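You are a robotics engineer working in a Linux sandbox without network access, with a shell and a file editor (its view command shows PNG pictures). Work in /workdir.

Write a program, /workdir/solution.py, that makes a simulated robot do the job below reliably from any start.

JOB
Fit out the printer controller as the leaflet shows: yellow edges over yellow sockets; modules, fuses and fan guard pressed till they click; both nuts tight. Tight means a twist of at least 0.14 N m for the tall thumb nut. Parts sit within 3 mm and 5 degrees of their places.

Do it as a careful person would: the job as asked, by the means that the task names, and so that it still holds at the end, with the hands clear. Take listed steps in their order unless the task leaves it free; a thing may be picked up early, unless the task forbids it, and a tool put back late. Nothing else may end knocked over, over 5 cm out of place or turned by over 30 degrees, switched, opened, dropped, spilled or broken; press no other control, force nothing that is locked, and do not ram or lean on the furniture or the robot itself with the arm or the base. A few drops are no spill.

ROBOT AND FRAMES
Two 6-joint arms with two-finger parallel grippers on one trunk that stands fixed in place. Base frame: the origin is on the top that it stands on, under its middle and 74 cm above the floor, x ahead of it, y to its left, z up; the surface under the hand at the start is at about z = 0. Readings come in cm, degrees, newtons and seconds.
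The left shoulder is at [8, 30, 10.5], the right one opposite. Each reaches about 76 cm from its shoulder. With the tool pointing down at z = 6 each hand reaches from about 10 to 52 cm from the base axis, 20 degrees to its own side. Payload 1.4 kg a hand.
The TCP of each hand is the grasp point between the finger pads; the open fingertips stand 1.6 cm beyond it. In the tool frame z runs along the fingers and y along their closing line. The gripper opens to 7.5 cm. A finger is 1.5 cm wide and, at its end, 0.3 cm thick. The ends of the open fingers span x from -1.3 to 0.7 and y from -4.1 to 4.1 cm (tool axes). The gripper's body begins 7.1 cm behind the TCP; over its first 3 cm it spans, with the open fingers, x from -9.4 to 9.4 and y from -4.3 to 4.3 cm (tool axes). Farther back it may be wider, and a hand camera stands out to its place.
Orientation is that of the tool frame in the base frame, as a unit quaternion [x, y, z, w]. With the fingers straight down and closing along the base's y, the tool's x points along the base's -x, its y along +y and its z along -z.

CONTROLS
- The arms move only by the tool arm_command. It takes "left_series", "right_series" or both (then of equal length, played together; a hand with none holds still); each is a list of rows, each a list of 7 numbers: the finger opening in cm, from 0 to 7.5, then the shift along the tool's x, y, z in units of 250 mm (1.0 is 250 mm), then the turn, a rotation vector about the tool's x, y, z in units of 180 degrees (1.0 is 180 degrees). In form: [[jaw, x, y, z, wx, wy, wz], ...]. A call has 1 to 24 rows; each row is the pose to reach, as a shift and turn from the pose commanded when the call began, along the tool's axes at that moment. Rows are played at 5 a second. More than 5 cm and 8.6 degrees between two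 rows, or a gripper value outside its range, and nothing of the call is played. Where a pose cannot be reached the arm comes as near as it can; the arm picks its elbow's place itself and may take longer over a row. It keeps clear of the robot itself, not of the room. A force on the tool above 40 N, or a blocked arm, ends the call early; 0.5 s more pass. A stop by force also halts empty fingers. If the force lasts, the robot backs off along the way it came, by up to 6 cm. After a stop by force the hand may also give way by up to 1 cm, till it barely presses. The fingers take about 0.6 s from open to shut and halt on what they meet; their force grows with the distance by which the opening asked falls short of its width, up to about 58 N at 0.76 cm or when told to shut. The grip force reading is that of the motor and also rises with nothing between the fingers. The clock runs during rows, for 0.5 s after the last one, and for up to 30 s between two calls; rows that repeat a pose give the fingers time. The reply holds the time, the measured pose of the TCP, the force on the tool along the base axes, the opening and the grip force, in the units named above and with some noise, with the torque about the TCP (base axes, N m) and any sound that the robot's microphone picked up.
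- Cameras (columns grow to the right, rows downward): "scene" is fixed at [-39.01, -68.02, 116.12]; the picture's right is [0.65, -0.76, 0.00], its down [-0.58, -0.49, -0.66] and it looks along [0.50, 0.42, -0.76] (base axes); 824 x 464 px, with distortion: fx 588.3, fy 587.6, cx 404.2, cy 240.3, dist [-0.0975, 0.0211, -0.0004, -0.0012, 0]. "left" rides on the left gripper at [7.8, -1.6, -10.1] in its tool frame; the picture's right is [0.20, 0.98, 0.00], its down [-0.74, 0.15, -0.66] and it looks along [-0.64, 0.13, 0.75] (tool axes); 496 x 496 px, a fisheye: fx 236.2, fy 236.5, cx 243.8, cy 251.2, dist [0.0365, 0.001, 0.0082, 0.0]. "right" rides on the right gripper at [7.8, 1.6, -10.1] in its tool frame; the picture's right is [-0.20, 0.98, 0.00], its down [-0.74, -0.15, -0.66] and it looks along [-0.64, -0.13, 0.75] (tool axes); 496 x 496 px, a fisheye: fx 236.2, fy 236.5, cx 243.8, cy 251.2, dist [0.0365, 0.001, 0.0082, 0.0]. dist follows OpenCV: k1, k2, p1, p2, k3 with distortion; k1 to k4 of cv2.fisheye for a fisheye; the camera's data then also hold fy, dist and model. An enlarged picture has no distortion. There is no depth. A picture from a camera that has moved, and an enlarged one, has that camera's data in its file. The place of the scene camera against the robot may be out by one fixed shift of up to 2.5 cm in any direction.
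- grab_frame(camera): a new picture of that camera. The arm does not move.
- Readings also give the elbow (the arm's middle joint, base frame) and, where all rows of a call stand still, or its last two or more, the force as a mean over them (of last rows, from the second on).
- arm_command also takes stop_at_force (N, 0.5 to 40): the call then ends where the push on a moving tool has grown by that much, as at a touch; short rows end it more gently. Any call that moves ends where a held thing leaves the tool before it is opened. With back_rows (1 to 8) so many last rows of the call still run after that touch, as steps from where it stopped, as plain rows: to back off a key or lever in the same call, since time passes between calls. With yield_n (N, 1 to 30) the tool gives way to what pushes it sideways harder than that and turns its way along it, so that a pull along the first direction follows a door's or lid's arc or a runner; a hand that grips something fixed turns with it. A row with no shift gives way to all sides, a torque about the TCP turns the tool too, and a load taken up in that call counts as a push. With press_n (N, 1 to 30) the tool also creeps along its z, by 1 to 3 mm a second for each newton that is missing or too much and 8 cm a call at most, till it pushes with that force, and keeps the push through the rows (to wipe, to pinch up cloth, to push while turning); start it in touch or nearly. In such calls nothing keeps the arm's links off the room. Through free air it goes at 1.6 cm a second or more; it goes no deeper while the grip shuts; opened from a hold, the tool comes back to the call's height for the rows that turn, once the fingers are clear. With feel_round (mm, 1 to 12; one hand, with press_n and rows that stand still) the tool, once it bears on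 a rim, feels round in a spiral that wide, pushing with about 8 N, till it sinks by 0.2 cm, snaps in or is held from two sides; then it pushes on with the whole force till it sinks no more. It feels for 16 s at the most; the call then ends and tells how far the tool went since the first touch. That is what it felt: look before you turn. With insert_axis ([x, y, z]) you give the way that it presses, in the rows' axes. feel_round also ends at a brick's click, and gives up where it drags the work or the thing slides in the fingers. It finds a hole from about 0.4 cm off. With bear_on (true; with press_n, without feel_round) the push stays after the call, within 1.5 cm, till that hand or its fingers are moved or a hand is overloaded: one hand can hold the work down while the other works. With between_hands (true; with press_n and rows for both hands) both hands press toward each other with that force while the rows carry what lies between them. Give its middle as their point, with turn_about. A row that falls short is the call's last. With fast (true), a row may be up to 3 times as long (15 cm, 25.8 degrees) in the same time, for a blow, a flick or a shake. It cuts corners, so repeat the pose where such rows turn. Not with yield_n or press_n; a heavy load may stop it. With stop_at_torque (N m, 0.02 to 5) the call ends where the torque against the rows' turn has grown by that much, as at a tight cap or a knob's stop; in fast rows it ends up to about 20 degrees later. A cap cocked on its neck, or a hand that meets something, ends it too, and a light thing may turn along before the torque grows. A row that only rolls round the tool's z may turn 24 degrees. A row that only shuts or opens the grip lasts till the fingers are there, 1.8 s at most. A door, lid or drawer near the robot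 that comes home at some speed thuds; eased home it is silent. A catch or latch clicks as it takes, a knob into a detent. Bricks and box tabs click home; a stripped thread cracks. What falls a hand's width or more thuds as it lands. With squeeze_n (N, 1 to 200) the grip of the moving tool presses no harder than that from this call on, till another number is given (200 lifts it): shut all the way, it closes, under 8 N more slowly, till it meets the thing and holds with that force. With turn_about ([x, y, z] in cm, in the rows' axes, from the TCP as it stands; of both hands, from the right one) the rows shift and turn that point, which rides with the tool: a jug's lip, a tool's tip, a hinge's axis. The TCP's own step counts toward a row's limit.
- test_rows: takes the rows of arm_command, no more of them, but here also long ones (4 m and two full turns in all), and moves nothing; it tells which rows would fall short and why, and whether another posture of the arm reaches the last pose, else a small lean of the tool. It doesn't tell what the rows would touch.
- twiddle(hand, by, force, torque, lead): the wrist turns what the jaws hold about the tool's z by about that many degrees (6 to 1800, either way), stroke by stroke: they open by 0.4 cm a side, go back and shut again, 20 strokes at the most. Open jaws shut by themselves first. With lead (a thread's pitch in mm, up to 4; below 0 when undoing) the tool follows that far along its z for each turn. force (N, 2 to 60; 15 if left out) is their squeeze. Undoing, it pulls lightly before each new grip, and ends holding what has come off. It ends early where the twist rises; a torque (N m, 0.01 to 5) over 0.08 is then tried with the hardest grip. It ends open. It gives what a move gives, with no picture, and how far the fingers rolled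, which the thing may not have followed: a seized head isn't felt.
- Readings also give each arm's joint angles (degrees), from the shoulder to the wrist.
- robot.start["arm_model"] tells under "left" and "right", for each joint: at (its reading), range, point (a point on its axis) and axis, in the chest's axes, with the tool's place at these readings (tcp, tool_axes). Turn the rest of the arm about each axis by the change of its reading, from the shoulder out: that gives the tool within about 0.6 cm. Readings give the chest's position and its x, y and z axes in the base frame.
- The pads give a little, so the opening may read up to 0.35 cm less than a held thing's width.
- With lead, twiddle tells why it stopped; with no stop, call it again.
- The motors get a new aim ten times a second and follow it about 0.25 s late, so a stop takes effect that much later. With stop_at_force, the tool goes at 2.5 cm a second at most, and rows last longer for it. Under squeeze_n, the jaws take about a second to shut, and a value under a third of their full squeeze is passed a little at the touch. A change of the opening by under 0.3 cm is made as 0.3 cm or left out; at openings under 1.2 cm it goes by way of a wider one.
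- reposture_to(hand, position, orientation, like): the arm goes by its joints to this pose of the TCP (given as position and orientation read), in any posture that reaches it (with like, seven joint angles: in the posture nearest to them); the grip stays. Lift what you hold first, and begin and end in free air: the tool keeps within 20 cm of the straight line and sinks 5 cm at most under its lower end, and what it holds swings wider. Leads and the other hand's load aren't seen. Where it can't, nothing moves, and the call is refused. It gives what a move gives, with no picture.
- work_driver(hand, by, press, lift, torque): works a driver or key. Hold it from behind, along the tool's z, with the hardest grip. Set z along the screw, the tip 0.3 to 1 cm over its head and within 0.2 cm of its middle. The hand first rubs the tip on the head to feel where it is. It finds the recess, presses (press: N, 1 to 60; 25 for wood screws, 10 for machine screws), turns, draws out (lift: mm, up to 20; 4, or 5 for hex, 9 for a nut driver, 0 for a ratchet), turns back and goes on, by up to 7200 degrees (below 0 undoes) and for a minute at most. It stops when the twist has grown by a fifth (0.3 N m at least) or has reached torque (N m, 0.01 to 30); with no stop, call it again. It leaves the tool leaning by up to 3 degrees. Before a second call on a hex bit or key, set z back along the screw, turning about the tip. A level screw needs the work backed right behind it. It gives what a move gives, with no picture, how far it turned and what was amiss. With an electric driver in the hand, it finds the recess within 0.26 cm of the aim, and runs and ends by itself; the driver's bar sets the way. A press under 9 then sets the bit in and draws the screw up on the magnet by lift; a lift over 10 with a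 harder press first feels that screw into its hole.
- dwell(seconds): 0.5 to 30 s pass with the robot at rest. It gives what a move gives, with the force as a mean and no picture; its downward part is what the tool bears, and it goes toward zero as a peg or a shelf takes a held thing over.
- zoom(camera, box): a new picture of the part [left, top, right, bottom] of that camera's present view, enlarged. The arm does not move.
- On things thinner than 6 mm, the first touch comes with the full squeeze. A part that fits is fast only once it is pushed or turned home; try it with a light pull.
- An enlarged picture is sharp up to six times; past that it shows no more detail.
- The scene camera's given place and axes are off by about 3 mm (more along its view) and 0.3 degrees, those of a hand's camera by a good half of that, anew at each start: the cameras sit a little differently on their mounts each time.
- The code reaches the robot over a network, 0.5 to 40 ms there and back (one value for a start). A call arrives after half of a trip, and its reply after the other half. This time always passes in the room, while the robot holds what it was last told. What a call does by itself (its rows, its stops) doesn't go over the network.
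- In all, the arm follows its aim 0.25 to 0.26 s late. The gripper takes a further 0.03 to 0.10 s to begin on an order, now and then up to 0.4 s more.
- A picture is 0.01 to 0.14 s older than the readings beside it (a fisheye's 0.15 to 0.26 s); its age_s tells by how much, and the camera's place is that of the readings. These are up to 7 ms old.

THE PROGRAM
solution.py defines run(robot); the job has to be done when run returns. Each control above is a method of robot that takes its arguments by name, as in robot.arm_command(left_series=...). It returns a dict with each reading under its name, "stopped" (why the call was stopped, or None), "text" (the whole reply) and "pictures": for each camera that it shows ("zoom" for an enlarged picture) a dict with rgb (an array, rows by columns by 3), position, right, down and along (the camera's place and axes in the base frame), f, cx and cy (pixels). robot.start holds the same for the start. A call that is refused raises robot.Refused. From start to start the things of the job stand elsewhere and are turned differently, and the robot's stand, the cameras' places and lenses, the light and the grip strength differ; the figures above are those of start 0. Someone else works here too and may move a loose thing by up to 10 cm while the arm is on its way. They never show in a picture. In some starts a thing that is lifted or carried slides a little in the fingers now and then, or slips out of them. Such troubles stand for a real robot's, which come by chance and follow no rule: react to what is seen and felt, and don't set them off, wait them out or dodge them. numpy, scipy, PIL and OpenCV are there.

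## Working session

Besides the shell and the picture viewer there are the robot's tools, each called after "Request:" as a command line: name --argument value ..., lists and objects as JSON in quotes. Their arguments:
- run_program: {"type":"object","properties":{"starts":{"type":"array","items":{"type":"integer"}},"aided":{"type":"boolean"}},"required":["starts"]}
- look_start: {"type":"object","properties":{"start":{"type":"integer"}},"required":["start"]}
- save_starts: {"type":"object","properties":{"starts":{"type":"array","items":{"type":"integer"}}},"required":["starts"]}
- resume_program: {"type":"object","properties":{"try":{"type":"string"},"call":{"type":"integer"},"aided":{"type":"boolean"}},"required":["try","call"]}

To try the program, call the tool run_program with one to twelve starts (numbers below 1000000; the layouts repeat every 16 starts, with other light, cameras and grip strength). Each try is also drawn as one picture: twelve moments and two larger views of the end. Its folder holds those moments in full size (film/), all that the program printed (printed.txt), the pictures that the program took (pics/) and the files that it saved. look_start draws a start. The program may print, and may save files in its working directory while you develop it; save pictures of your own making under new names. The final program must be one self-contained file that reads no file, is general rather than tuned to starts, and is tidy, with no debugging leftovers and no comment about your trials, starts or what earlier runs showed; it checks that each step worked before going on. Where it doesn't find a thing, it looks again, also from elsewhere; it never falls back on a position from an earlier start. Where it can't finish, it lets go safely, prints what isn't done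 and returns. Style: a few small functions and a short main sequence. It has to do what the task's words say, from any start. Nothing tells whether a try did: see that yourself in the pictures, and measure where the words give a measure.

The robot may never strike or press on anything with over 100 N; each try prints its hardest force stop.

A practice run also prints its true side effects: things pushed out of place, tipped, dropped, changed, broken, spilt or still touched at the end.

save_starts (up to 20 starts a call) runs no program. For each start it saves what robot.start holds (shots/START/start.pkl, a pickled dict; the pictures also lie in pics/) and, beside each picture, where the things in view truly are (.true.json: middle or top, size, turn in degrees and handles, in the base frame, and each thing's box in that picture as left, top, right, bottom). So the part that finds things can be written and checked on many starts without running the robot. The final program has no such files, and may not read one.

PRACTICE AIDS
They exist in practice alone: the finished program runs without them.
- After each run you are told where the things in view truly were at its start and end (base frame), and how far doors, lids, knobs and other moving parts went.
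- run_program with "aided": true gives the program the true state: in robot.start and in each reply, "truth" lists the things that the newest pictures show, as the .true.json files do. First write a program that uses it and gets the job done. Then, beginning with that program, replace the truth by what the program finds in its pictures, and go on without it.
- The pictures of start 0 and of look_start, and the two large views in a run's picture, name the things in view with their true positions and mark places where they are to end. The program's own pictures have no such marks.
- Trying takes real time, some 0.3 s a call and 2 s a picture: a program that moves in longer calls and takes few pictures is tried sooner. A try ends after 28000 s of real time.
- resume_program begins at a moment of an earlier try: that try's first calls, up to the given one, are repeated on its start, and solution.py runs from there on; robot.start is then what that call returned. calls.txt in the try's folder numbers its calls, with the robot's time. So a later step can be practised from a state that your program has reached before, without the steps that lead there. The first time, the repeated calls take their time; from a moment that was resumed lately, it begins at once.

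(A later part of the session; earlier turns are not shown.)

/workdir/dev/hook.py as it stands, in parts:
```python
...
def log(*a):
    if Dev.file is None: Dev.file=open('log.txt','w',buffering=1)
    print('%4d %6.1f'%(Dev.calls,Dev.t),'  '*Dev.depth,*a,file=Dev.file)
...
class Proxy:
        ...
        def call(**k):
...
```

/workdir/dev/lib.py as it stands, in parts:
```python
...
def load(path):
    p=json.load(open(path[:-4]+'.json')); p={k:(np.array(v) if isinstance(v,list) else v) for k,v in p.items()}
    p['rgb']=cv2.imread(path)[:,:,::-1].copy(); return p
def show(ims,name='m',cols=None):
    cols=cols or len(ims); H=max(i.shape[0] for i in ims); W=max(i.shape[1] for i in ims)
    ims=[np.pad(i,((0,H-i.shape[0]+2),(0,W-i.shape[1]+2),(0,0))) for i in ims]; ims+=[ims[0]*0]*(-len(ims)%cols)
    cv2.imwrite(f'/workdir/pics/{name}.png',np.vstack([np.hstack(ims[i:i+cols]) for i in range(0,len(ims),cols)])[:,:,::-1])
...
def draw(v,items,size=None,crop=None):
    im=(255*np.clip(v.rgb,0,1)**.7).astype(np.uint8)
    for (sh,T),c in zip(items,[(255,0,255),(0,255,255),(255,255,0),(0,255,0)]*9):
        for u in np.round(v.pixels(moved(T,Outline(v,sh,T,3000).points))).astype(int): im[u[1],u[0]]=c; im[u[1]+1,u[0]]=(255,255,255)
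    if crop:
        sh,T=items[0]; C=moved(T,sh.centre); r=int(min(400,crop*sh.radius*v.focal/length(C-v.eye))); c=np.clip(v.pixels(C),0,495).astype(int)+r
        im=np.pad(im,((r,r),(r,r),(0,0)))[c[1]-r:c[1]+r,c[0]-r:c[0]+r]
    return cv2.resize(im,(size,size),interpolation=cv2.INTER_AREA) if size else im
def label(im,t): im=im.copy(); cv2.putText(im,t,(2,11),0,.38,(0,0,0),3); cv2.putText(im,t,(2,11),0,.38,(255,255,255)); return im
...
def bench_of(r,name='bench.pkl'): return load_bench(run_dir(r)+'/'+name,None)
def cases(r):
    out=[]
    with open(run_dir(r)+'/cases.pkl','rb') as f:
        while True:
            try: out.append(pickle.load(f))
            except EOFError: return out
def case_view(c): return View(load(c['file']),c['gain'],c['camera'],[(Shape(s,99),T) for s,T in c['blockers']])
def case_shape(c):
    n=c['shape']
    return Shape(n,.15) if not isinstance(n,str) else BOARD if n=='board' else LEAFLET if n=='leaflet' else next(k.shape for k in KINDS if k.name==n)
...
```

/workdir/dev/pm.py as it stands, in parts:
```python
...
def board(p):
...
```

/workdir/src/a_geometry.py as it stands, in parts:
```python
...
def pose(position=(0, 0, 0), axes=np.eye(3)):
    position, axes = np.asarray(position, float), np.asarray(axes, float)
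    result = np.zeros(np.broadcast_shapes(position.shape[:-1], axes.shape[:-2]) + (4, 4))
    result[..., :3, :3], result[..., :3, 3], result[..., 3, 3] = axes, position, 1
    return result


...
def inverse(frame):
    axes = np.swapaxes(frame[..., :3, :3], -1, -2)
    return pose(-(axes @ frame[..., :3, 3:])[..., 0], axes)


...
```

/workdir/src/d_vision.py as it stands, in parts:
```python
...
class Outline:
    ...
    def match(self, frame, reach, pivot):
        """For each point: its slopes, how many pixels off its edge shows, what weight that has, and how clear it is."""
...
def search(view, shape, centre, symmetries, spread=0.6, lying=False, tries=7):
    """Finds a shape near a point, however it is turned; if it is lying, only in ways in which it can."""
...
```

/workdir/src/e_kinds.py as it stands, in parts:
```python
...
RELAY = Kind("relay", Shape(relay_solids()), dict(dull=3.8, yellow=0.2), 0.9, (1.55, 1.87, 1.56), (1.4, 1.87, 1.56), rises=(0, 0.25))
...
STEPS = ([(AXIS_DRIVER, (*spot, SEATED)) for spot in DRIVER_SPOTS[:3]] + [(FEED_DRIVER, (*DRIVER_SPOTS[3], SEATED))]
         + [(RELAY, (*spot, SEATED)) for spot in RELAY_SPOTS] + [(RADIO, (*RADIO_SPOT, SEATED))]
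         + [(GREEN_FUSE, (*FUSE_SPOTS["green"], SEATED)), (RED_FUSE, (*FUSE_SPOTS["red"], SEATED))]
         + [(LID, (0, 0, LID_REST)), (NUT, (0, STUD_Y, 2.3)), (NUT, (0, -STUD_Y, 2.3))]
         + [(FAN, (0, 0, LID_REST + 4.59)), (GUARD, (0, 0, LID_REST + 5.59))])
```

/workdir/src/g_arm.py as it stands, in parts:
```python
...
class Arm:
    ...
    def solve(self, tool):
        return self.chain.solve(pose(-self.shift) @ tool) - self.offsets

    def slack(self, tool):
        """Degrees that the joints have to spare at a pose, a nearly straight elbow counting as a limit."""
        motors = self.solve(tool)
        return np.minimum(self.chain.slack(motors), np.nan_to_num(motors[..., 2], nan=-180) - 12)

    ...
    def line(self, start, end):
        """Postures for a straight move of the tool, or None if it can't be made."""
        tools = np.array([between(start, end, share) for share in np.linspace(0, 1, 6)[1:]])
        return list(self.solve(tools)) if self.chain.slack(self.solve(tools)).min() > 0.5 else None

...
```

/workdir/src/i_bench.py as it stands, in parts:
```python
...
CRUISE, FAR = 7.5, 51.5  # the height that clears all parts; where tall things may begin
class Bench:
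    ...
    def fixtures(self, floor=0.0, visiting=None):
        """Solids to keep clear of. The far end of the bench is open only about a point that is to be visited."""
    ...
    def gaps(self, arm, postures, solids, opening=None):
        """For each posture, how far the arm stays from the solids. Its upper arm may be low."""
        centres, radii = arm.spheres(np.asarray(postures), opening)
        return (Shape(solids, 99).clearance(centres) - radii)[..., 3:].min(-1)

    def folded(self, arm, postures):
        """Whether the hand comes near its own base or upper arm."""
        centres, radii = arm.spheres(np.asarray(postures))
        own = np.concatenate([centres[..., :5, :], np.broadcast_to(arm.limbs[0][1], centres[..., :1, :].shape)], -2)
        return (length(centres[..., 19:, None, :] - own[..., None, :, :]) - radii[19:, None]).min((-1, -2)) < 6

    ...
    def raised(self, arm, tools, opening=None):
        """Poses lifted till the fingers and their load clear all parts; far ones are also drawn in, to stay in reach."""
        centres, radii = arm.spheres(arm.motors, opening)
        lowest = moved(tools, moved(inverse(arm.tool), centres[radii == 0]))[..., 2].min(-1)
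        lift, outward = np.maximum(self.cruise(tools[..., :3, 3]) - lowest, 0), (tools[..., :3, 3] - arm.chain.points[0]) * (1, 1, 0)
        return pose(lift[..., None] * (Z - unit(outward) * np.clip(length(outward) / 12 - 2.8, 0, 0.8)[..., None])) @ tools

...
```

Request:
run_program --starts '[0,3,4,5]'

```text
start 0: the program ran to its end; ended at 1610 s after 897 calls; force stops 9, the hardest at 61 N; side effects: cb nut1 is still touched; picture: runs/020_start0/film.png
truly, at the start (base frame, cm): controller lid middle [48.5, -33.7, 3.1], turned 110.0 degrees; cooling fan middle [10.4, -6.1, 0.5], turned -170.0 degrees; axis driver middle [7.0, 6.8, 0.7], turned 106.0 degrees; axis driver middle [41.2, 8.3, 0.7], turned -105.0 degrees; axis driver middle [33.0, 45.3, 0.7], turned -69.0 degrees; feed driver middle [20.9, 34.7, 1.0], turned -177.0 degrees; heater relay middle [16.8, 3.7, 0.8], turned -5.0 degrees; heater relay middle [12.5, 10.3, 0.8], turned -154.0 degrees; radio module middle [33.5, 26.2, 1.4], turned 63.0 degrees; red fuse middle [31.4, 13.0, 0.4], turned -129.0 degrees; green fuse middle [43.6, 15.7, 0.2], turned -80.0 degrees; fan guard middle [23.1, -40.4, 0.4], turned -151.0 degrees; tall thumb nut middle [18.5, -1.9, 1.0], turned 164.0 degrees; tall thumb nut middle [31.3, -23.3, 1.0], turned 96.0 degrees; fuse holder middle [41.0, 27.0, 0.6], turned -90.0 degrees; parts pad middle [27.7, 26.6, 0.3], turned -96.0 degrees
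truly, at the end (base frame, cm): controller lid middle [29.1, -0.1, 4.7], turned 90.0 degrees; axis driver middle [31.6, 5.4, 2.7], turned -89.0 degrees; axis driver middle [31.6, 1.8, 2.7], turned -89.0 degrees; axis driver middle [31.6, -1.8, 2.7], turned -90.0 degrees; feed driver middle [31.6, -5.4, 2.7], turned -90.0 degrees; heater relay middle [26.6, 1.8, 2.7], turned -90.0 degrees; heater relay middle [26.6, 5.4, 2.6], turned -90.0 degrees; radio module middle [26.7, -1.9, 2.2], turned -90.0 degrees; red fuse middle [28.0, -5.6, 2.4], turned 90.0 degrees; fan guard middle [23.1, -40.4, 0.4], turned -151.0 degrees; tall thumb nut middle [29.0, 9.2, 4.7], turned 127.0 degrees; parts pad middle [27.7, 26.6, 0.3], turned -96.0 degrees; fuse holder middle [41.0, 27.0, 0.6], turned -90.0 degrees; leaflet middle [58.0, 6.8, 13.3], turned -96.0 degrees
Stopped, as no clear way. Not fitted: thumb nut, thumb nut, fan, fan guard
020_start0 t 1610 real 2647 calls 897

start 3: the program ran to its end; ended at 784 s after 451 calls; force stops 0; side effects: none; picture: runs/020_start3/film.png
truly, at the start (base frame, cm): controller lid middle [52.3, -39.3, 3.1], turned -137.0 degrees; cooling fan middle [33.9, -41.5, 0.5], turned 67.0 degrees; axis driver middle [34.5, 15.4, 0.7], turned -131.0 degrees; axis driver middle [48.0, 14.1, 0.7], turned 150.0 degrees; axis driver middle [44.9, 8.7, 0.7], turned 122.0 degrees; feed driver middle [24.8, 12.3, 0.7], turned -61.0 degrees; heater relay middle [52.4, 28.6, 0.8], turned -97.0 degrees; heater relay middle [50.1, -9.4, 0.8], turned 73.0 degrees; radio module middle [18.6, 17.6, 0.8], turned 93.0 degrees; red fuse middle [29.4, 42.1, 0.2], turned 89.0 degrees; green fuse middle [20.0, 6.1, 0.2], turned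 -142.0 degrees; fan guard middle [24.9, -23.6, 0.4], turned 13.0 degrees; tall thumb nut middle [17.7, -14.9, 1.0], turned -27.0 degrees; tall thumb nut middle [20.2, -34.5, 1.0], turned 115.0 degrees; parts pad middle [34.0, 27.0, 0.3], turned -90.0 degrees; fuse holder middle [46.0, 27.0, 0.6], turned -90.0 degrees
truly, at the end (base frame, cm): controller lid middle [52.3, -39.3, 3.1], turned -137.0 degrees; cooling fan middle [33.9, -41.5, 0.5], turned 67.0 degrees; axis driver middle [36.6, 5.4, 2.7], turned -90.0 degrees; axis driver middle [36.6, 1.8, 2.7], turned -90.0 degrees; axis driver middle [36.6, -1.8, 2.7], turned -90.0 degrees; heater relay middle [33.8, -18.2, 1.2], turned 92.0 degrees; heater relay middle [31.6, 5.4, 2.6], turned -90.0 degrees; radio module middle [18.6, 17.6, 0.8], turned 93.0 degrees; red fuse middle [29.4, 42.1, 0.2], turned 89.0 degrees; green fuse middle [20.0, 6.1, 0.2], turned -142.0 degrees; fan guard middle [24.9, -23.6, 0.4], turned 13.0 degrees; tall thumb nut middle [17.7, -14.9, 1.0], turned -27.0 degrees; tall thumb nut middle [20.2, -34.5, 1.0], turned 115.0 degrees; parts pad middle [34.0, 27.0, 0.3], turned -90.0 degrees; fuse holder middle [46.0, 27.0, 0.6], turned -90.0 degrees; filament carton middle [63.0, 60.0, 10.3], turned -87.0 degrees
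Stopped, as no clear way. Not fitted: relay, radio, green fuse, red fuse, lid, thumb nut, thumb nut, fan, fan guard
020_start3 t 784 real 1239 calls 451

start 4: the program ran to its end; ended at 1363 s after 722 calls; force stops 0; side effects: cb fuse0 is still touched; picture: runs/020_start4/film.png
truly, at the start (base frame, cm): controller lid middle [44.6, -26.8, 3.1], turned 1.0 degrees; cooling fan middle [29.2, -20.0, 0.5], turned 80.0 degrees; axis driver middle [33.2, 37.2, 1.3], turned 160.0 degrees; axis driver middle [12.4, 14.8, 0.7], turned -132.0 degrees; axis driver middle [20.7, 24.3, 0.7], turned 156.0 degrees; heater relay middle [33.1, 15.6, 0.8], turned 152.0 degrees; heater relay middle [41.4, 5.3, 1.2], turned 25.0 degrees; radio module middle [19.2, 18.4, 0.8], turned 87.0 degrees; red fuse middle [46.4, 7.1, 0.2], turned 68.0 degrees; green fuse middle [44.9, 11.9, 0.2], turned -127.0 degrees; fan guard middle [33.0, -37.2, 0.4], turned -49.0 degrees; tall thumb nut middle [10.6, -8.5, 1.0], turned 170.0 degrees; tall thumb nut middle [13.1, -2.5, 1.0], turned 143.0 degrees; parts pad middle [34.7, 30.5, 0.3], turned -93.0 degrees; fuse holder middle [46.0, 27.0, 0.6], turned -90.0 degrees; leaflet middle [62.7, 2.5, 13.3], turned -94.0 degrees
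truly, at the end (base frame, cm): controller lid middle [44.6, -26.8, 3.1], turned 1.0 degrees; axis driver middle [36.6, -1.8, 2.7], turned -90.0 degrees; axis driver middle [36.6, 1.8, 2.7], turned -90.0 degrees; axis driver middle [36.6, 5.4, 2.7], turned -90.0 degrees; feed driver middle [36.6, -5.4, 2.7], turned -90.0 degrees; heater relay middle [31.6, 5.4, 2.6], turned -90.0 degrees; heater relay middle [31.6, 1.8, 2.6], turned -90.0 degrees; radio module middle [31.7, -1.9, 2.2], turned -90.0 degrees; red fuse middle [43.3, -15.3, 18.8], turned 2.0 degrees; green fuse middle [30.4, -5.6, 2.4], turned 90.0 degrees; fan guard middle [33.0, -37.2, 0.4], turned -49.0 degrees; leaflet middle [62.7, 2.5, 13.3], turned -94.0 degrees
Stopped, as there is nowhere to lay a part. Not fitted: red fuse, lid, thumb nut, thumb nut, fan, fan guard
020_start4 t 1363 real 2037 calls 722

start 5: the program ran to its end; ended at 1534 s after 896 calls; force stops 2, the hardest at 43 N; side effects: none; picture: runs/020_start5/film.png
truly, at the start (base frame, cm): controller lid middle [54.5, -48.1, 3.1], turned -88.0 degrees; cooling fan middle [26.6, -48.3, 0.5], turned -165.0 degrees; axis driver middle [44.2, 7.1, 0.7], turned -169.0 degrees; axis driver middle [44.5, 30.9, 0.7], turned 64.0 degrees; axis driver middle [44.1, -2.0, 1.0], turned -33.0 degrees; feed driver middle [27.0, 25.7, 1.1], turned -153.0 degrees; heater relay middle [37.4, 21.9, 1.4], turned -16.0 degrees; heater relay middle [20.0, 22.3, 0.8], turned 51.0 degrees; radio module middle [26.0, 30.7, 0.8], turned -178.0 degrees; red fuse middle [19.8, -5.0, 0.2], turned 94.0 degrees; green fuse middle [13.2, 4.0, 0.2], turned -82.0 degrees; fan guard middle [21.5, -21.1, 0.4], turned -18.0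 degrees; tall thumb nut middle [40.6, -35.2, 1.0], turned 170.0 degrees; tall thumb nut middle [20.0, -37.2, 1.0], turned 116.0 degrees; parts pad middle [34.2, 17.2, 0.3], turned -89.0 degrees; fuse holder middle [46.0, 17.0, 0.6], turned -90.0 degrees
truly, at the end (base frame, cm): controller lid middle [34.0, -10.0, 4.7], turned -90.0 degrees; cooling fan middle [26.6, -48.3, 0.5], turned -165.0 degrees; feed driver middle [36.6, -15.4, 2.7], turned -90.0 degrees; heater relay middle [31.6, -8.2, 2.6], turned -90.0 degrees; radio module middle [31.7, -11.9, 2.2], turned -91.0 degrees; red fuse middle [33.0, -15.7, 2.4], turned 90.0 degrees; green fuse middle [30.4, -15.6, 2.4], turned 90.0 degrees; fan guard middle [21.5, -21.1, 0.4], turned -18.0 degrees; tall thumb nut middle [17.0, -6.4, 1.9], turned -69.0 degrees; tall thumb nut middle [18.5, -1.5, 1.9], turned -43.0 degrees; parts pad middle [34.2, 17.2, 0.3], turned -89.0 degrees; fuse holder middle [46.0, 17.0, 0.6], turned -90.0 degrees; filament carton middle [63.0, 50.0, 10.3], turned -87.0 degrees
Stopped, as no clear way. Not fitted: thumb nut, thumb nut, fan, fan guard
020_start5 t 1534 real 2395 calls 896
```

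```bash
cd /workdir; cat > dev/sm <<'EOF'
#!/usr/bin/env python
"""sm RUN... : one line per run of steps and setbacks"""
import sys,re,glob
for run in [r.split('/')[-1] for a in sys.argv[1:] for r in sorted(glob.glob('/workdir/runs/'+a+'*'))]:
    out=[];last=None;stack=[]
    for l in open('/workdir/runs/%s/log.txt'%run):
        m=re.match(r'\s*(\d+)\s+[\d.]+ ( *)(.*)',l)
        if not m: continue
        c,t=m[1],m[3].strip()
        if t.startswith('STEP'): out.append('| S%s@%s'%(t.split()[1],c))
        elif t.startswith('SETBACK') and (c,t)!=last: last=(c,t); out.append('%s:%s;'%(c,re.sub(r"\b(a|the|part|is|has|of|be|to|it|its)\b ?",'',t[8:])[:26].strip()))
        elif re.match('lay_down|chart_anew|REFUSED|Traceback',t): out.append('%s:%s'%(c,t[:5]))
        elif 'heard:' in t and not re.search('heard: (snap|click)$',t): out.append('%s:%s'%(c,t.split('heard:')[1][:12]))
    print(run,' '.join(out)[:int(__import__('os').environ.get('W',1100))])
EOF
chmod +x dev/sm; dev/sm 020
```

```text
020_start0 28:chart | S0@50 63:lay_d | S1@121 177: snap | stop | S2@184 | S3@254 | S4@302 325:slipped out; 364:no clear way; 379: snap | stop | S5@386 410:chart 463:no clear way; | S6@504 539: snap | stop | S7@546 | S8@604 | S9@667 684: thud | stop 684:slipped out; | S10@721 821:doesn't go in; 834:stopped in row 4 (left han; 872:nut hasn't taken; 875:stopped in row 3 (left han; 878:stopped in row 2 (left han; 881:stopped in row 2 (left han; 884:stopped in row 2 (left han; 887:stopped in row 2 (left han; 889:no clear way; 891:no clear way; 892:lay_d 893:stopped in row 3 (left han; 894:lay_d 895:stopped in row 2 (left han; 896:lay_d 897:stopped in row 3 (left han;
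020_start3 32:chart | S0@55 | S1@125 | S2@184 | S3@267 | S4@334 | S5@396 427:no clear way; 429:no clear way; 431:no clear way; 433:no clear way; 435:no clear way; 437:no clear way; 439:no clear way; 441:no clear way; 443:no clear way; 445:no clear way; 446:lay_d
020_start4 29:chart | S0@50 62:lay_d 115: snap | stop | S1@122 | S2@176 | S3@227 240:lay_d | S4@310 327:lies otherwise than seemed; 329:lies otherwise than seemed; 362: snap | stop | S5@369 389:slipped out; 418:chart 451:out sight; 453:out sight; 466:lies out reach; 495:chart 567: snap | stop | S6@574 587:lay_d 622: snap | stop | S7@629 | S8@678 693:no clear way; 700:out sight; 702:out sight; 704:lay_d 704:there nowhere lay; 706:lay_d 706:there nowhere lay; 708:lay_d 708:there nowhere lay; 710:lay_d 710:there nowhere lay; 712:lay_d 712:there nowhere lay; 714:lay_d 714:there nowhere lay; 716:lay_d 716:there nowhere lay; 718:lay_d 718:there nowhere lay; 719:lay_d 719:there nowhere lay; 720:lay_d 720:there nowhere lay; 721:lay_d 721:there nowhere lay;
020_start5 25:chart | S0@48 | S1@124 131:out sight; 133:out sight; | S2@261 | S3@309 319:lies otherwise than seemed; 321:lies otherwise than seemed; 343:chart | S4@434 476: snap | stop | S5@483 | S6@533 580: snap | stop | S7@587 | S8@644 | S9@722 | S10@763 804:stopped in row 4 (left han; 806:lay_d 817:out sight; 819:out sight; 824:lies otherwise than seemed; 826:lies otherwise than seemed; 831:out sight; 833:out sight; 840:out sight; 842:out sight; 881:stopped in row 4 (left han; 884:no clear way; 886:no clear way; 888:no clear way; 890:no clear way; 891:lay_d
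```

```bash
cd /workdir; dev/lg 020_start0 738 880 'miss|SETB|feel|torque|screw|press_n 4' 170 | sed -E 's/ held.*//; s/ j\.00 g[0-9.]+ f[0-9]+//' | head -75
```

```text
755 miss [.51 -.22 2.64] [-.8 .5 -2.] v2
760 miss [-.4 .28 1.07] [.2 -.2 -1.5] v2
765 miss [-.13 -.13 1.1] [0. -.1 1.3] v2
768 miss [-.11 .02 1.07] [1. .1 -.5] v2
769 l 6 press_n 4 p [29.17 9.05 7.79] F [3 -1 9]
771 miss [.06 .02 .57] [.6 -.1 6.2] v2
772 l 6 press_n 8, feel_round 2 p [29.13 9.01 7.73] F [4 1 12] the left tool went since the first touch [-.01, .0, -.04]
775 miss [.04 .02 .57] [.5 .1 1.3] v2
778 miss [.01 -.06 1.53] [1.2 -0. -.5] v2
783 miss [-.16 -.04 1.08] [.1 .3 -.8] v2
788 miss [.18 -.11 1.11] [-.4 -.2 -1.9] v2
793 miss [.02 -.07 1.12] [-.7 -.2 3.9] v2
794 l 6 press_n 4 p [29.28 9.1 7.75] F [1 0 8]
796 miss [.04 -.05 .58] [.6 -.4 6.] v2
797 l 6 press_n 8, feel_round 2 p [29.15 8.95 7.7] F [2 4 11] the left tool went since the first touch [-.01, .0, -.03]
800 miss [.03 -.05 .57] [.7 -.3 6.4] v2
803 miss [.03 -.03 .57] [.8 -.3 7.4] v2
804 l 6 press_n 4 p [29.19 8.97 7.77] F [-3 2 1]
806 miss [.05 -.05 .58] [.7 -.6 5.3] v2
807 l 6 press_n 8, feel_round 2 p [29.12 8.93 7.68] F [-1 5 10] the left tool went since the first touch [.0, .0, -.03]
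810 miss [.03 -.04 .57] [.8 -.4 9.8] v2
813 miss [.03 -.05 .58] [.6 -.2 7.4] v2
814 l 6 press_n 4 p [29.13 8.94 7.75] F [-3 4 -2]
816 miss [.03 -.05 .57] [.7 -.4 7.8] v2
817 l 6 press_n 8, feel_round 2 p [29.07 8.91 7.65] F [2 4 10] the left tool went since the first touch [.0, .0, -.03]
820 miss [.03 -.04 .57] [.7 -.3 8.4] v2
821 SETBACK it doesnt go in
828 miss [.08 .17 2.32] [1.5 3.8 -.1] v2
833 miss [.31 .21 2.08] [.7 -3.9 -1.7] v2
834 SETBACK stopped in row 4 (left hand) the force on the tool passed its limit at 44 N (the readings are from after the stop)
841 miss [-.18 -.14 1.96] [-.1 .7 -2.4] v2
846 miss [.08 -.06 1.02] [-.4 -.7 2.6] v2
851 miss [-.1 -0. 1.07] [.8 .4 -1.6] v2
852 l 6 press_n 4 p [29.18 9.07 7.67] F [1 0 8]
854 miss [.02 -.04 .58] [1. -.7 -.5] v2
855 l 6 press_n 8, feel_round 2 p [29.09 8.96 7.62] F [0 1 5] the left tool went since the first touch [-.01, .0, -.03]
858 miss [-.06 -.06 .57] [.5 .6 -3.3] v2
861 miss [-.04 -.05 .57] [.7 .3 -3.3] v2
862 l 6 press_n 4 p [29.06 9.01 7.66] F [-3 1 2]
864 miss [-.04 -.04 .57] [.9 .1 -1.7] v2
865 l 6 press_n 8, feel_round 2 p [29.03 8.99 7.6] F [4 -1 11] the left tool went since the first touch [.0, .01, -.04]
868 miss [-.01 -.04 .52] [.9 -.6 -1.2] v2
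868 screw_down
870 l 17 press_n 3, stop_at_torque .26, turn_about [.07246701339926305, -.04624708175354936, .0] p [28.47 9.45 7.22] F [-3 0 4] M0.05
872 miss [-.28 -.32 .76] [-3.5 -4.9 -170.5] v1
872 SETBACK the nut hasnt taken
875 SETBACK stopped in row 3 (left hand) the force on the tool passed its limit at 48 N (the readings are from after the stop)
878 SETBACK stopped in row 2 (left hand) the force on the tool passed its limit at 49 N (the readings are from after the stop)
```

```bash
cd /workdir; dev/lg 020_start0 866 875 3 150; dev/lg 020_start5 795 806 3 150; cd dev; python cs.py 330 3 020_start0:867 020_start0:868 020_start0:872
```

```text
866 l 8 press_n 1 j.00 g1.73 f58 p [29.02 9.01 7.62] F [3 -1 6]
867 ~ track shape <[29.00 -.07 -.16 z(.01 -.01 1.00)] .87>
868 ~ track shape <[29.29 .10 -.14 z(-.00 -.01 1.00)] .75>
868 ~ fit2 nut <[29.02 9.13 2.78 z(.00 .01 1.00)] .58>
868 ~ track nut <[29.01 9.14 2.78 z(.00 .01 1.00)] .62>
868 ~ track nut <[29.03 9.24 2.83 z(-.00 -.03 1.00)] .68>
868 ~ fit2 nut <[29.02 9.13 2.77 z(.00 .01 1.00)] .59>
868 ~ fit2 nut <[29.02 9.13 2.79 z(.00 .01 1.00)] .58>
868 miss [-.01 -.04 .52] [.9 -.6 -1.2] v2 held [.10 -.10 4.57 z(-.01 .03 -1.00)]
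868 = press_home True
868 screw_down
869 r 20 j2.90 g2.91 f0 p [26.32 -40.51 23.45] F [-1 -1 -2]
870 l 17 press_n 3, stop_at_torque .26, turn_about [.07246701339926305, -.04624708175354936, .0] j.00 g1.73 f58 p [28.47 9.45 7.22] F [-3 0 4] M0.05
871 l 4 press_n 1 j.00 g1.73 f58 p [28.49 9.45 7.24] F [-3 1 0]
872 ~ track shape <[29.31 -.31 .15 z(.00 .01 1.00)] .66>
872 ~ fit nut <[29.30 9.34 3.12 z(.02 -.06 1.00)] .39>
872 ~ track nut <[29.75 9.29 2.98 z(-.18 -.19 .97)] .17>
872 ~ fit nut <[29.74 9.28 2.99 z(-.17 -.18 .97)] .17>
872 miss [-.28 -.32 .76] [-3.5 -4.9 -170.5] v1 held [.26 -.16 4.28 z(-.00 .03 -1.00)]
872 SETBACK the nut hasnt taken
872 note_losses
873 l 2 j.00 g1.73 f58 p [28.49 9.45 7.24] F [-2 2 0]
873 look_in_hand left
874 ~ track nut <[29.39 9.37 3.20 z(.01 -.06 1.00)] .35>
874 ~ search nut <[27.84 7.15 3.93 z(.61 .74 .28)] .29>
875 l 16 j.00 g1.77 f58 p [28.39 9.37 7.37] F [2 -1 -3] stopped in row 3 (left hand) the force on the tool passed its limit at 48 N (the readings are
875 SETBACK stopped in row 3 (left hand) the force on the tool passed its limit at 48 N (the readings are from after the stop)
875 note_losses
795 l 12 j.00 g1.76 f56 p [34.21 -1.11 9.03] F [-2 2 0]
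795 post_watcher
796 r 19 j2.92 g2.91 f0 p [22.2 -2.29 17.31] F [1 -1 0]
797 ~ track shape <[33.86 -9.97 -.20 z(.00 .00 1.00)] .90>
798 ~ track shape <[34.28 -9.83 .11 z(.00 -.00 1.00)] .88>
798 ~ fit2 nut <[34.19 -1.14 4.64 z(.01 -.00 1.00)] .54>
798 ~ track nut <[34.20 -1.07 4.53 z(.01 -.00 1.00)] .55>
798 ~ track nut <[33.82 -1.23 4.87 z(-.02 -.00 1.00)] .58>
798 ~ fit2 nut <[34.19 -1.14 4.64 z(.01 -.00 1.00)] .54>
798 miss [-.28 .38 2.56] [-.2 -.1 -1.3] v2 held [-.36 .02 4.37 z(.01 -.01 -1.00)]
799 l 7 j.00 g1.76 f57 p [34.13 -1. 8.69] F [1 4 19]
800 l 7 j.00 g1.76 f58 p [33.95 -.91 8.09] F [0 6 26]
801 l 6 j.00 g1.76 f57 p [33.91 -.93 7.97] F [1 7 30]
802 ~ track shape <[33.43 -9.59 -1.38 z(.02 -.02 1.00)] .89>
803 ~ track shape <[34.26 -9.83 .10 z(.00 -.01 1.00)] .89>
803 ~ fit2 nut <[33.81 -.93 3.59 z(.01 .02 1.00)] .55>
803 ~ track nut <[33.82 -.88 3.50 z(.01 .02 1.00)] .54>
803 ~ track nut <[33.35 -1.04 3.91 z(-.04 .01 1.00)] .59>
803 ~ fit2 nut <[33.81 -.93 3.59 z(.01 .02 1.00)] .54>
803 ~ fit2 nut <[33.82 -.93 3.59 z(.01 .02 1.00)] .54>
803 miss [-.23 .44 2.49] [2.3 .6 .5] v2 held [-.36 .03 4.36 z(.01 -.00 -1.00)]
804 l 7 j.00 g1.76 f57 p [34.11 -.91 8.31] F [1 4 14] stopped in row 4 (left hand) the force on the tool passed its limit at 42 N (the readings are fr
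804 SETBACK stopped in row 4 (left hand) the force on the tool passed its limit at 42 N (the readings are from after the stop)
804 note_losses
805 l 2 j.00 g1.76 f57 p [34.11 -.92 8.32] F [0 3 14]
805 look_in_hand left
806 ~ track nut <[34.04 -1.09 4.27 z(.02 .11 .99)] .59>
806 hand_over left (0, 9.20, 2.30)
806 lay_down left
```

View /workdir/pics/m.png

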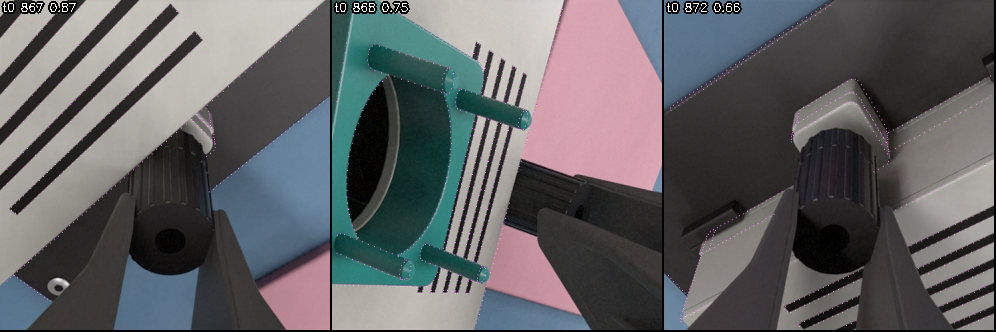

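```bash
cd /workdir; dev/lg 020_start3 418 429 '^\d+ (?!~|=|find|close|pick|ident|fetch|note)' 125;echo; dev/lg 020_start4 688 704 '^\d+ (?!=|find|close|pick|ident|fetch|note)' 125; echo; dev/lg 020_start5 879 886 '^\d+ (?!~|=|find|close|pick|ident|fetch|note)' 125
```

```text
418 r 7 j3.27 g3.26 f0 p [36.79 -9.56 19.59] F [-2 -1 0]
420 r 7 j3.27 g3.26 f0 p [37.18 -7.76 18.98] F [0 0 1]
421 r 6 j3.27 g3.26 f0 p [37.36 -7.93 18.88] F [1 0 0]
422 r 2 j.00 g2.74 f56 p [37.36 -7.93 18.93] F [1 0 0]
423 l 2 j2.88 g1.89 f0 p [37.92 -5.07 17.68] F [1 0 -1]
424 l 7 j2.88 g2.86 f0 p [36.88 -.46 20.04] F [2 -2 0]
424 look_in_hand right
425 carry_out
425 park left
426 l 12 j2.88 g2.86 f0 p [37.51 29.94 21.13] F [1 0 -2]
427 l 11 j2.88 g2.86 f0 p [27.56 39.75 21.85] F [2 1 -1]
427 SETBACK no clear way
428 r 2 j.00 g1.81 f56 p [37.42 -7.91 19.01] F [1 0 1]
428 look_in_hand right
429 carry_out
429 park left
429 SETBACK no clear way

688 l 6 j3.30 g3.27 f0 p [45.71 6.75 1.97] F [0 0 5]
689 l 2 j.00 g1.78 f54 p [45.72 6.73 1.96] F [0 0 4]
690 l 7 j.00 g1.78 f54 p [45.78 6.88 4.87] F [2 -1 0]
690 look_in_hand left
691 ~ track red fuse <[45.72 7.47 2.95 z(.92 -.38 .05)] .49>
691 hand_over left (-1.00, -5.60, 1.53)
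692 l 19 j.00 g1.78 f54 p [27.82 -16.04 12.61] F [2 -3 1]
692 look_in_hand left
693 ~ track red fuse <[28.92 -16.01 10.42 z(-.30 -.88 .38)] .39>
693 ~ search red fuse <[28.52 -16.98 11.54 z(.14 .99 .02)] .68>
693 SETBACK no clear way
694 l 2 j.00 g1.78 f53 p [27.82 -16.03 12.62] F [2 -3 0]
694 look_in_hand left
695 ~ track red fuse <[28.54 -16.53 11.66 z(.14 .99 .03)] .64>
695 hand_over left (-1.00, -5.60, 1.53)
696 l 14 j.00 g1.78 f54 p [37.08 -20.2 18.16] F [1 -2 1]
697 l 13 j.00 g1.78 f54 p [41.3 -14.15 20.25] F [0 -1 0]
697 look_in_hand left
698 ~ track red fuse <[43.33 -14.45 19.57 z(-.98 -.17 -.02)] .47>
699 r 20 j3.30 g3.30 f0 p [39.15 -19.19 18.57] F [0 0 1]
699 take_hold right red fuse [43.34 -14.36 19.54 z(-.98 -.18 -.02)] 1.90
700 ~ track red fuse <[44.96 -15.43 18.89 z(-1.00 .07 .06)] .24>
700 ~ search red fuse <[41.88 -15.01 18.78 z(.96 -.27 -.07)] .19>
700 SETBACK a part is out of sight
701 r 2 j3.30 g3.30 f0 p [39.14 -19.19 18.56] F [0 1 1]
702 r 7 j3.30 g3.30 f0 p [36.46 -22.22 18.55] F [0 0 1]
702 SETBACK a part is out of sight
703 l 2 j.00 g1.78 f54 p [41.31 -14.13 20.18] F [-1 0 1]
703 look_in_hand left
704 ~ track red fuse <[43.39 -14.44 19.47 z(-.98 -.17 -.02)] .50>
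704 hand_over left (-1.00, -5.60, 1.53)
704 lay_down left
704 SETBACK there is nowhere to lay a part

880 miss [.34 -.35 2.48] [-1.9 -1.8 -4.] v2 held [.28 .03 4.47 z(-.01 -.00 -1.00)]
881 l 7 j.00 g1.76 f57 p [34.33 -.42 8.29] F [1 2 14] stopped in row 4 (left hand) the force on the tool passed its limit at
881 SETBACK stopped in row 4 (left hand) the force on the tool passed its limit at 43 N (the readings are from after the stop
882 l 2 j.00 g1.76 f57 p [34.31 -.44 8.3] F [0 4 13]
882 look_in_hand left
883 carry_out
883 park right
884 r 15 j2.89 g2.91 f0 p [27.04 -39.73 21.65] F [0 1 -1]
884 SETBACK no clear way
885 l 2 j.00 g1.76 f57 p [34.3 -.47 8.3] F [0 2 15]
885 look_in_hand left
886 carry_out
886 SETBACK no clear way
```

```bash
cd /workdir/dev; cat > cs.py <<'EOF'
from lib import *
# usage: cs.py size cols run:call[:crop[:index]] ...   draws the best (or index-th) part case of a call, with the board case if any
size,cols=int(sys.argv[1]),int(sys.argv[2]); ims=[]; cache={}
for a in sys.argv[3:]:
    if ':' not in a or a[0]==':' : a=run+':'+a.lstrip(':')
    run,call,*rest=a.split(':'); crop=float(rest[0]) if rest and rest[0] else None
    if run not in cache: cache[run]=cases(run)
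    cs=[c for c in cache[run] if c['call']==int(call)]
    parts=[c for c in cs if isinstance(c['shape'],str) and c['shape']!='board'] or cs
    c=parts[int(rest[1])] if len(rest)>1 else max(parts,key=lambda c:c['share'])
    v=case_view(c['also'][0] if c.get('also') else c)
    ims.append(label(draw(v,[(case_shape(c),c['frame'])],size,crop),'%s %s %s %.2f n%d'%(run[-2:],call,c['fn'],c['share'],c['count'])))
show(ims,cols=cols)
EOF
python cs.py 250 4 020_start4:687:2 :691:2 :693:2:0 :693:2:1 :698:2 :700:3:0 :327:2 :451:2; cat > n1.py <<'EOF'
from lib import *
b=bench_of('020_start3',os.path.basename(glob.glob('/workdir/runs/020_start3/bench5_*')[0]))
ms=[]; f=open('/workdir/runs/020_start3/moves.pkl','rb')
try:
    while 1: ms.append(pickle.load(f))
except EOFError: pass
for m in ms:
    if m['call']<=429: a=b.arms[m['side']=='right']; a.motors=m['m1']
a=b.arms[1]; c=[c for c in cases('020_start3') if c['call']==429][0]
a.load,a.gap=RELAY,1.81; a.held=inverse(a.tool)@c['frame']
goal=b.board@pose(STEPS[5][1]); tool=goal@pose(2.4*Z)@inverse(a.held); start,end=b.raised(a,a.tool),b.raised(a,tool)
print(a.motors,a.solve(tool),a.solve(end),a.line(end,tool) is None)
solids=b.fixtures(CRUISE-1.5,start[:3,3])+a.other.solids(); P=np.linspace(a.motors,a.solve(end),12)
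print(b.gaps(a,P,solids),b.folded(a,P),a.chain.slack(P))
for s in solids[:8]: print(b.gaps(a,P,[s]))
EOF
python n1.py
```

```text
[  9.43   2.64 122.74  16.37  29.16 100.59] [ 59.01    nan    nan    nan 103.75 -29.  ] [ 59.36    nan    nan    nan 103.59 -28.68] True
[nan nan nan nan nan nan nan nan nan nan nan nan] [False False False False False False False False False False False False] [-180. -180. -180. -180. -180. -180. -180. -180. -180. -180. -180. -180.]
[nan nan nan nan nan nan nan nan nan nan nan nan]
[nan nan nan nan nan nan nan nan nan nan nan nan]
[nan nan nan nan nan nan nan nan nan nan nan nan]
[nan nan nan nan nan nan nan nan nan nan nan nan]
[nan nan nan nan nan nan nan nan nan nan nan nan]
[nan nan nan nan nan nan nan nan nan nan nan nan]
[nan nan nan nan nan nan nan nan nan nan nan nan]
[nan nan nan nan nan nan nan nan nan nan nan nan]Traceback (most recent call last):
  File "/workdir/dev/cs.py", line 10, in <module>
    c=parts[int(rest[1])] if len(rest)>1 else max(parts,key=lambda c:c['share'])
                                              ~~~^^^^^^^^^^^^^^^^^^^^^^^^^^^^^^^
ValueError: max() iterable argument is empty
```

View /workdir/pics/m.png

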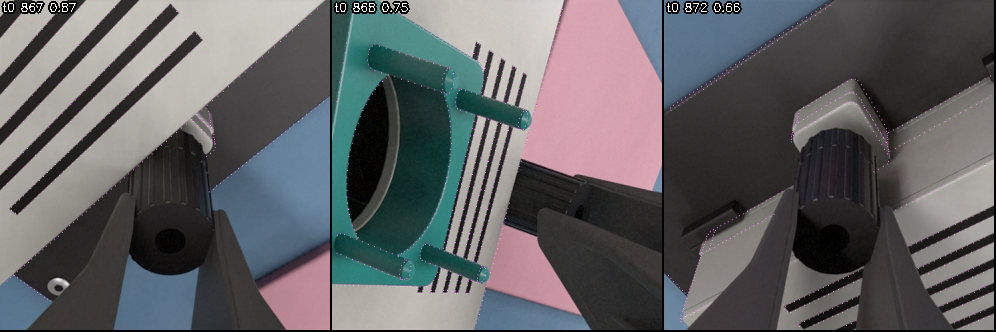

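```bash
cd /workdir/dev; python cs.py 250 4 020_start4:686:2 :691:2 :693:2:0 :693:2:1 :698:2 :700:3:0 :327:2 :451:2; grep -E "^ +429 " ../runs/020_start3/log.txt | cut -c1-170 | head -5; sed -i "s/c\['call'\]==429\]\[0\]/c['call']==429][-1]/" n1.py; python n1.py | head -8
```

```text
 429  760.3      ~ track relay <[38.56 -5.37 17.03 z(-0.38 -0.57 0.73) x(-0.87 -0.05 -0.49)] share 0.70 n 140>
 429  760.3      ~ fit relay <[38.55 -5.44 17.02 z(-0.37 -0.55 0.75) x(0.88 0.06 0.48)] share 0.30 n 85>
 429  760.3  = fetch (right, [31.80 1.78 1.53 z(0.00 0.00 1.00) x(1.00 0.00 0.00)])
 429  760.3  carry_out 
 429  760.3    park  left
[  9.43   2.64 122.74  16.37  29.16 100.59] [ 35.98   9.17 118.82  33.01  65.22 128.84] [ 35.03   2.51 117.55  41.34  64.88 127.87] True
[6.63 6.41 6.21 6.04 5.89 5.76 5.35 4.5  3.69 2.91 2.18 1.5 ] [False False False False False False False False False False False False] [17.41 14.93 12.45  9.97  7.49  5.01  2.53  0.05 -2.43 -4.91 -7.39 -9.87]
[6.63 6.41 6.21 6.04 5.89 5.76 5.35 4.5  3.69 2.91 2.18 1.5 ]
[20.24 20.14 20.04 19.93 19.83 19.72 19.61 19.51 19.4  19.28 19.17 18.42]
[17.28 16.56 15.84 15.13 14.43 13.73 13.17 12.89 12.59 12.25 11.89 11.5 ]
[25.92 26.45 27.05 27.72 28.36 28.89 29.48 30.12 30.82 31.58 32.38 33.23]
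[ 7.42  7.95  8.55  9.22  9.86 10.39 10.98 11.62 12.32 13.08 13.88 14.73]
[16.01 16.21 16.5  16.86 17.29 17.79 18.36 18.98 19.66 20.39 21.16 21.96]
```

View /workdir/pics/m.png

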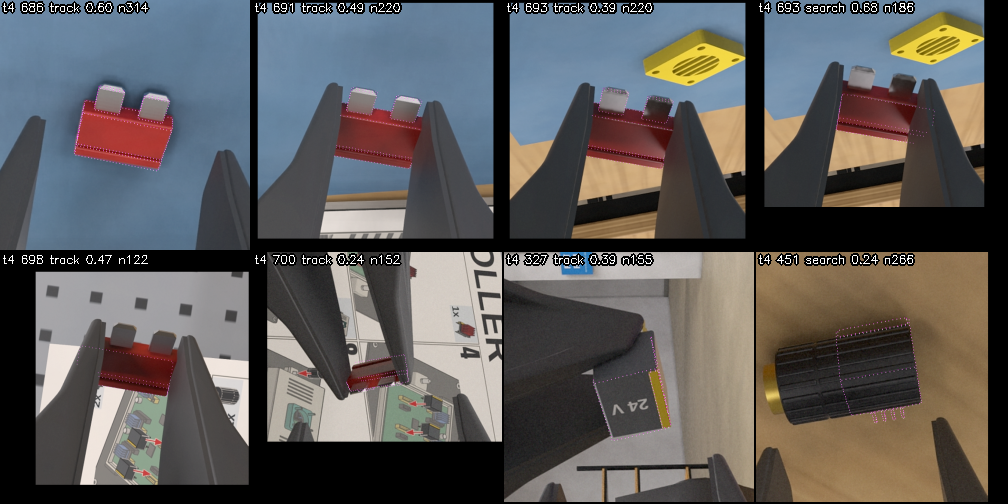

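```bash
cd /workdir; grep -hE "snap \| stop|thud" runs/020_start0/log.txt | cut -c1-330 | sed -E 's/ +/ /g' | head -5; dev/lg 020_start4 386 500 'SETB|^\d+ inspect|= identify \((?!None)|stopped|search (relay|nut).* \.[3-9]' 110 | head -50
```

```text
 177 327.6 . arm r 6 {'press_n': 15, 'feel_round': 2} jaw 0.00 gap 0.97 grip 57 p [30.23 3.63 5.48] F [1 1 4] the right tool went since the first touch: [0.1, 0.15, -0.6] | heard: snap | stopped in row 6 (right hand): it sank and bears again, or is held from two sides; the commanded pose is now the measured one
 379 687.4 . arm r 6 {'press_n': 15, 'feel_round': 2} jaw 0.00 gap 1.45 grip 58 p [25.03 7.37 5.51] F [0 0 1] the right tool went since the first touch: [0.1, -0.02, -0.59] | heard: snap | stopped in row 6 (right hand): it sank and bears again, or is held from two sides; the commanded pose is now the measured one
 539 1000.5 . arm l 6 {'press_n': 15, 'feel_round': 2} jaw 0.00 gap 2.79 grip 58 p [26.02 -1.83 3.51] F [0 0 4] the left tool went since the first touch: [-0.06, 0.0, -0.61] | heard: snap | stopped in row 6 (left hand): it sank and bears again, or is held from two sides; the commanded pose is now the measured one
 684 1248.3 . arm r 16 jaw 0.00 gap 0.00 grip 42 p [ 42.58 -26.34 22.05] F [ 0 0 -1] heard: thud | stopped in row 6 (right hand): the held thing left the tool; the commanded pose is now the measured one
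389 SETBACK a part has slipped out
390 inspect left relay [41.45 5.22 .6]
393 ~ search relay <[42.14 3.63 1.23 z(-.39 -.92 -.00)] .52>
393 ~ search nut <[41.61 2.23 -.77 z(-.00 1.00 .00)] .34>
393 = identify (fan, [39.78 4.46 1.91 z(.96 .00 .29)])
393 inspect right relay [37. -9. .6]
397 ~ search relay <[37.27 -7.86 -2.05 z(-.94 -.14 .32)] .17>
397 ~ search nut <[36.04 -8.43 1.85 z(.00 -.98 -.20)] .43>
397 = identify (fan, [37.39 -10.18 1.29 z(-.01 .20 -.98)])
397 inspect right relay [29. -20.5 .6]
400 ~ search relay <[28.34 -21.46 .32 z(.65 .69 .32)] .11>
400 ~ search nut <[30.69 -18.54 .76 z(-.31 -.91 .28)] .30>
400 = identify (fan, [29.34 -20.22 -.09 z(.00 -.00 1.00)])
400 inspect left relay [36.25 73.75 .6]
403 ~ search relay <[36.47 73.28 1.01 z(.92 .01 .39)] .01>
403 inspect right relay [14.25 -74. .6]
406 ~ search relay <[11.80 -73.51 .38 z(.04 -.02 -1.00)] .04>
406 = identify (fan, [11.36 -76.43 2.14 z(1.00 .02 -.01)])
406 inspect right relay [18.25 -74. .6]
409 ~ search nut <[17.48 -75.85 -2.14 z(-.01 .47 .88)] .25>
409 inspect left relay [18.5 73.75 .6]
412 ~ search relay <[18.49 74.11 .43 z(-.85 -.53 .01)] .00>
412 inspect left relay [53.75 60.25 .6]
415 ~ search relay <[54.99 62.23 -.64 z(-.29 -.80 .53)] .27>
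415 inspect right relay [23. -74. .6]
418 ~ search nut <[23.91 -74.96 -1.10 z(.08 .45 .89)] .16>
442 inspect right relay [12.5 -9. .6]
446 ~ search relay <[9.22 -7.33 -3.12 z(.16 -.05 .99)] .29>
446 ~ search nut <[12.53 -8.96 1.44 z(-.97 .21 -.09)] .34>
446 = identify (nut, [12.51 -8.94 1.40 z(-.97 .21 -.09)])
446 inspect right relay [14. -3.25 .6]
449 ~ search relay <[13.21 -2.47 .75 z(.02 -.04 1.00)] .42>
449 ~ search nut <[14.27 -3.18 .56 z(-.80 .59 .06)] .32>
449 = identify (relay, [12.87 -2.17 .12 z(.02 -.04 1.00)])
451 ~ search relay <[13.39 -.36 .67 z(-.60 -.78 .18)] .24>
451 SETBACK a part is out of sight
453 SETBACK a part is out of sight
453 inspect right relay [12.89 -2.21 1.01]
456 ~ search relay <[13.00 -.63 -1.95 z(.04 -.07 1.00)] .30>
456 ~ search nut <[14.85 -3.47 1.21 z(-.80 .60 .01)] .58>
456 = identify (nut, [14.91 -3.39 1.05 z(-.80 .60 .01)])
456 inspect left relay [19. 17.25 .6]
460 ~ search nut <[18.91 18.22 -.50 z(.04 .25 .97)] .09>
460 = identify (radio, [19.52 18.37 .11 z(-.00 .02 1.00)])
460 inspect left relay [41.25 3.25 .6]
463 ~ search relay <[42.15 3.70 1.16 z(-.39 -.92 -.00)] .54>
463 = identify (fan, [39.61 4.95 5.58 z(-.95 -.00 -.31)])
463 inspect left relay [59.25 24.5 .6]
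466 ~ search relay <[60.94 23.09 -.89 z(.02 .14 .99)] .33>
466 = identify (relay, [60.48 23.27 -.02 z(.02 .14 .99)])
```

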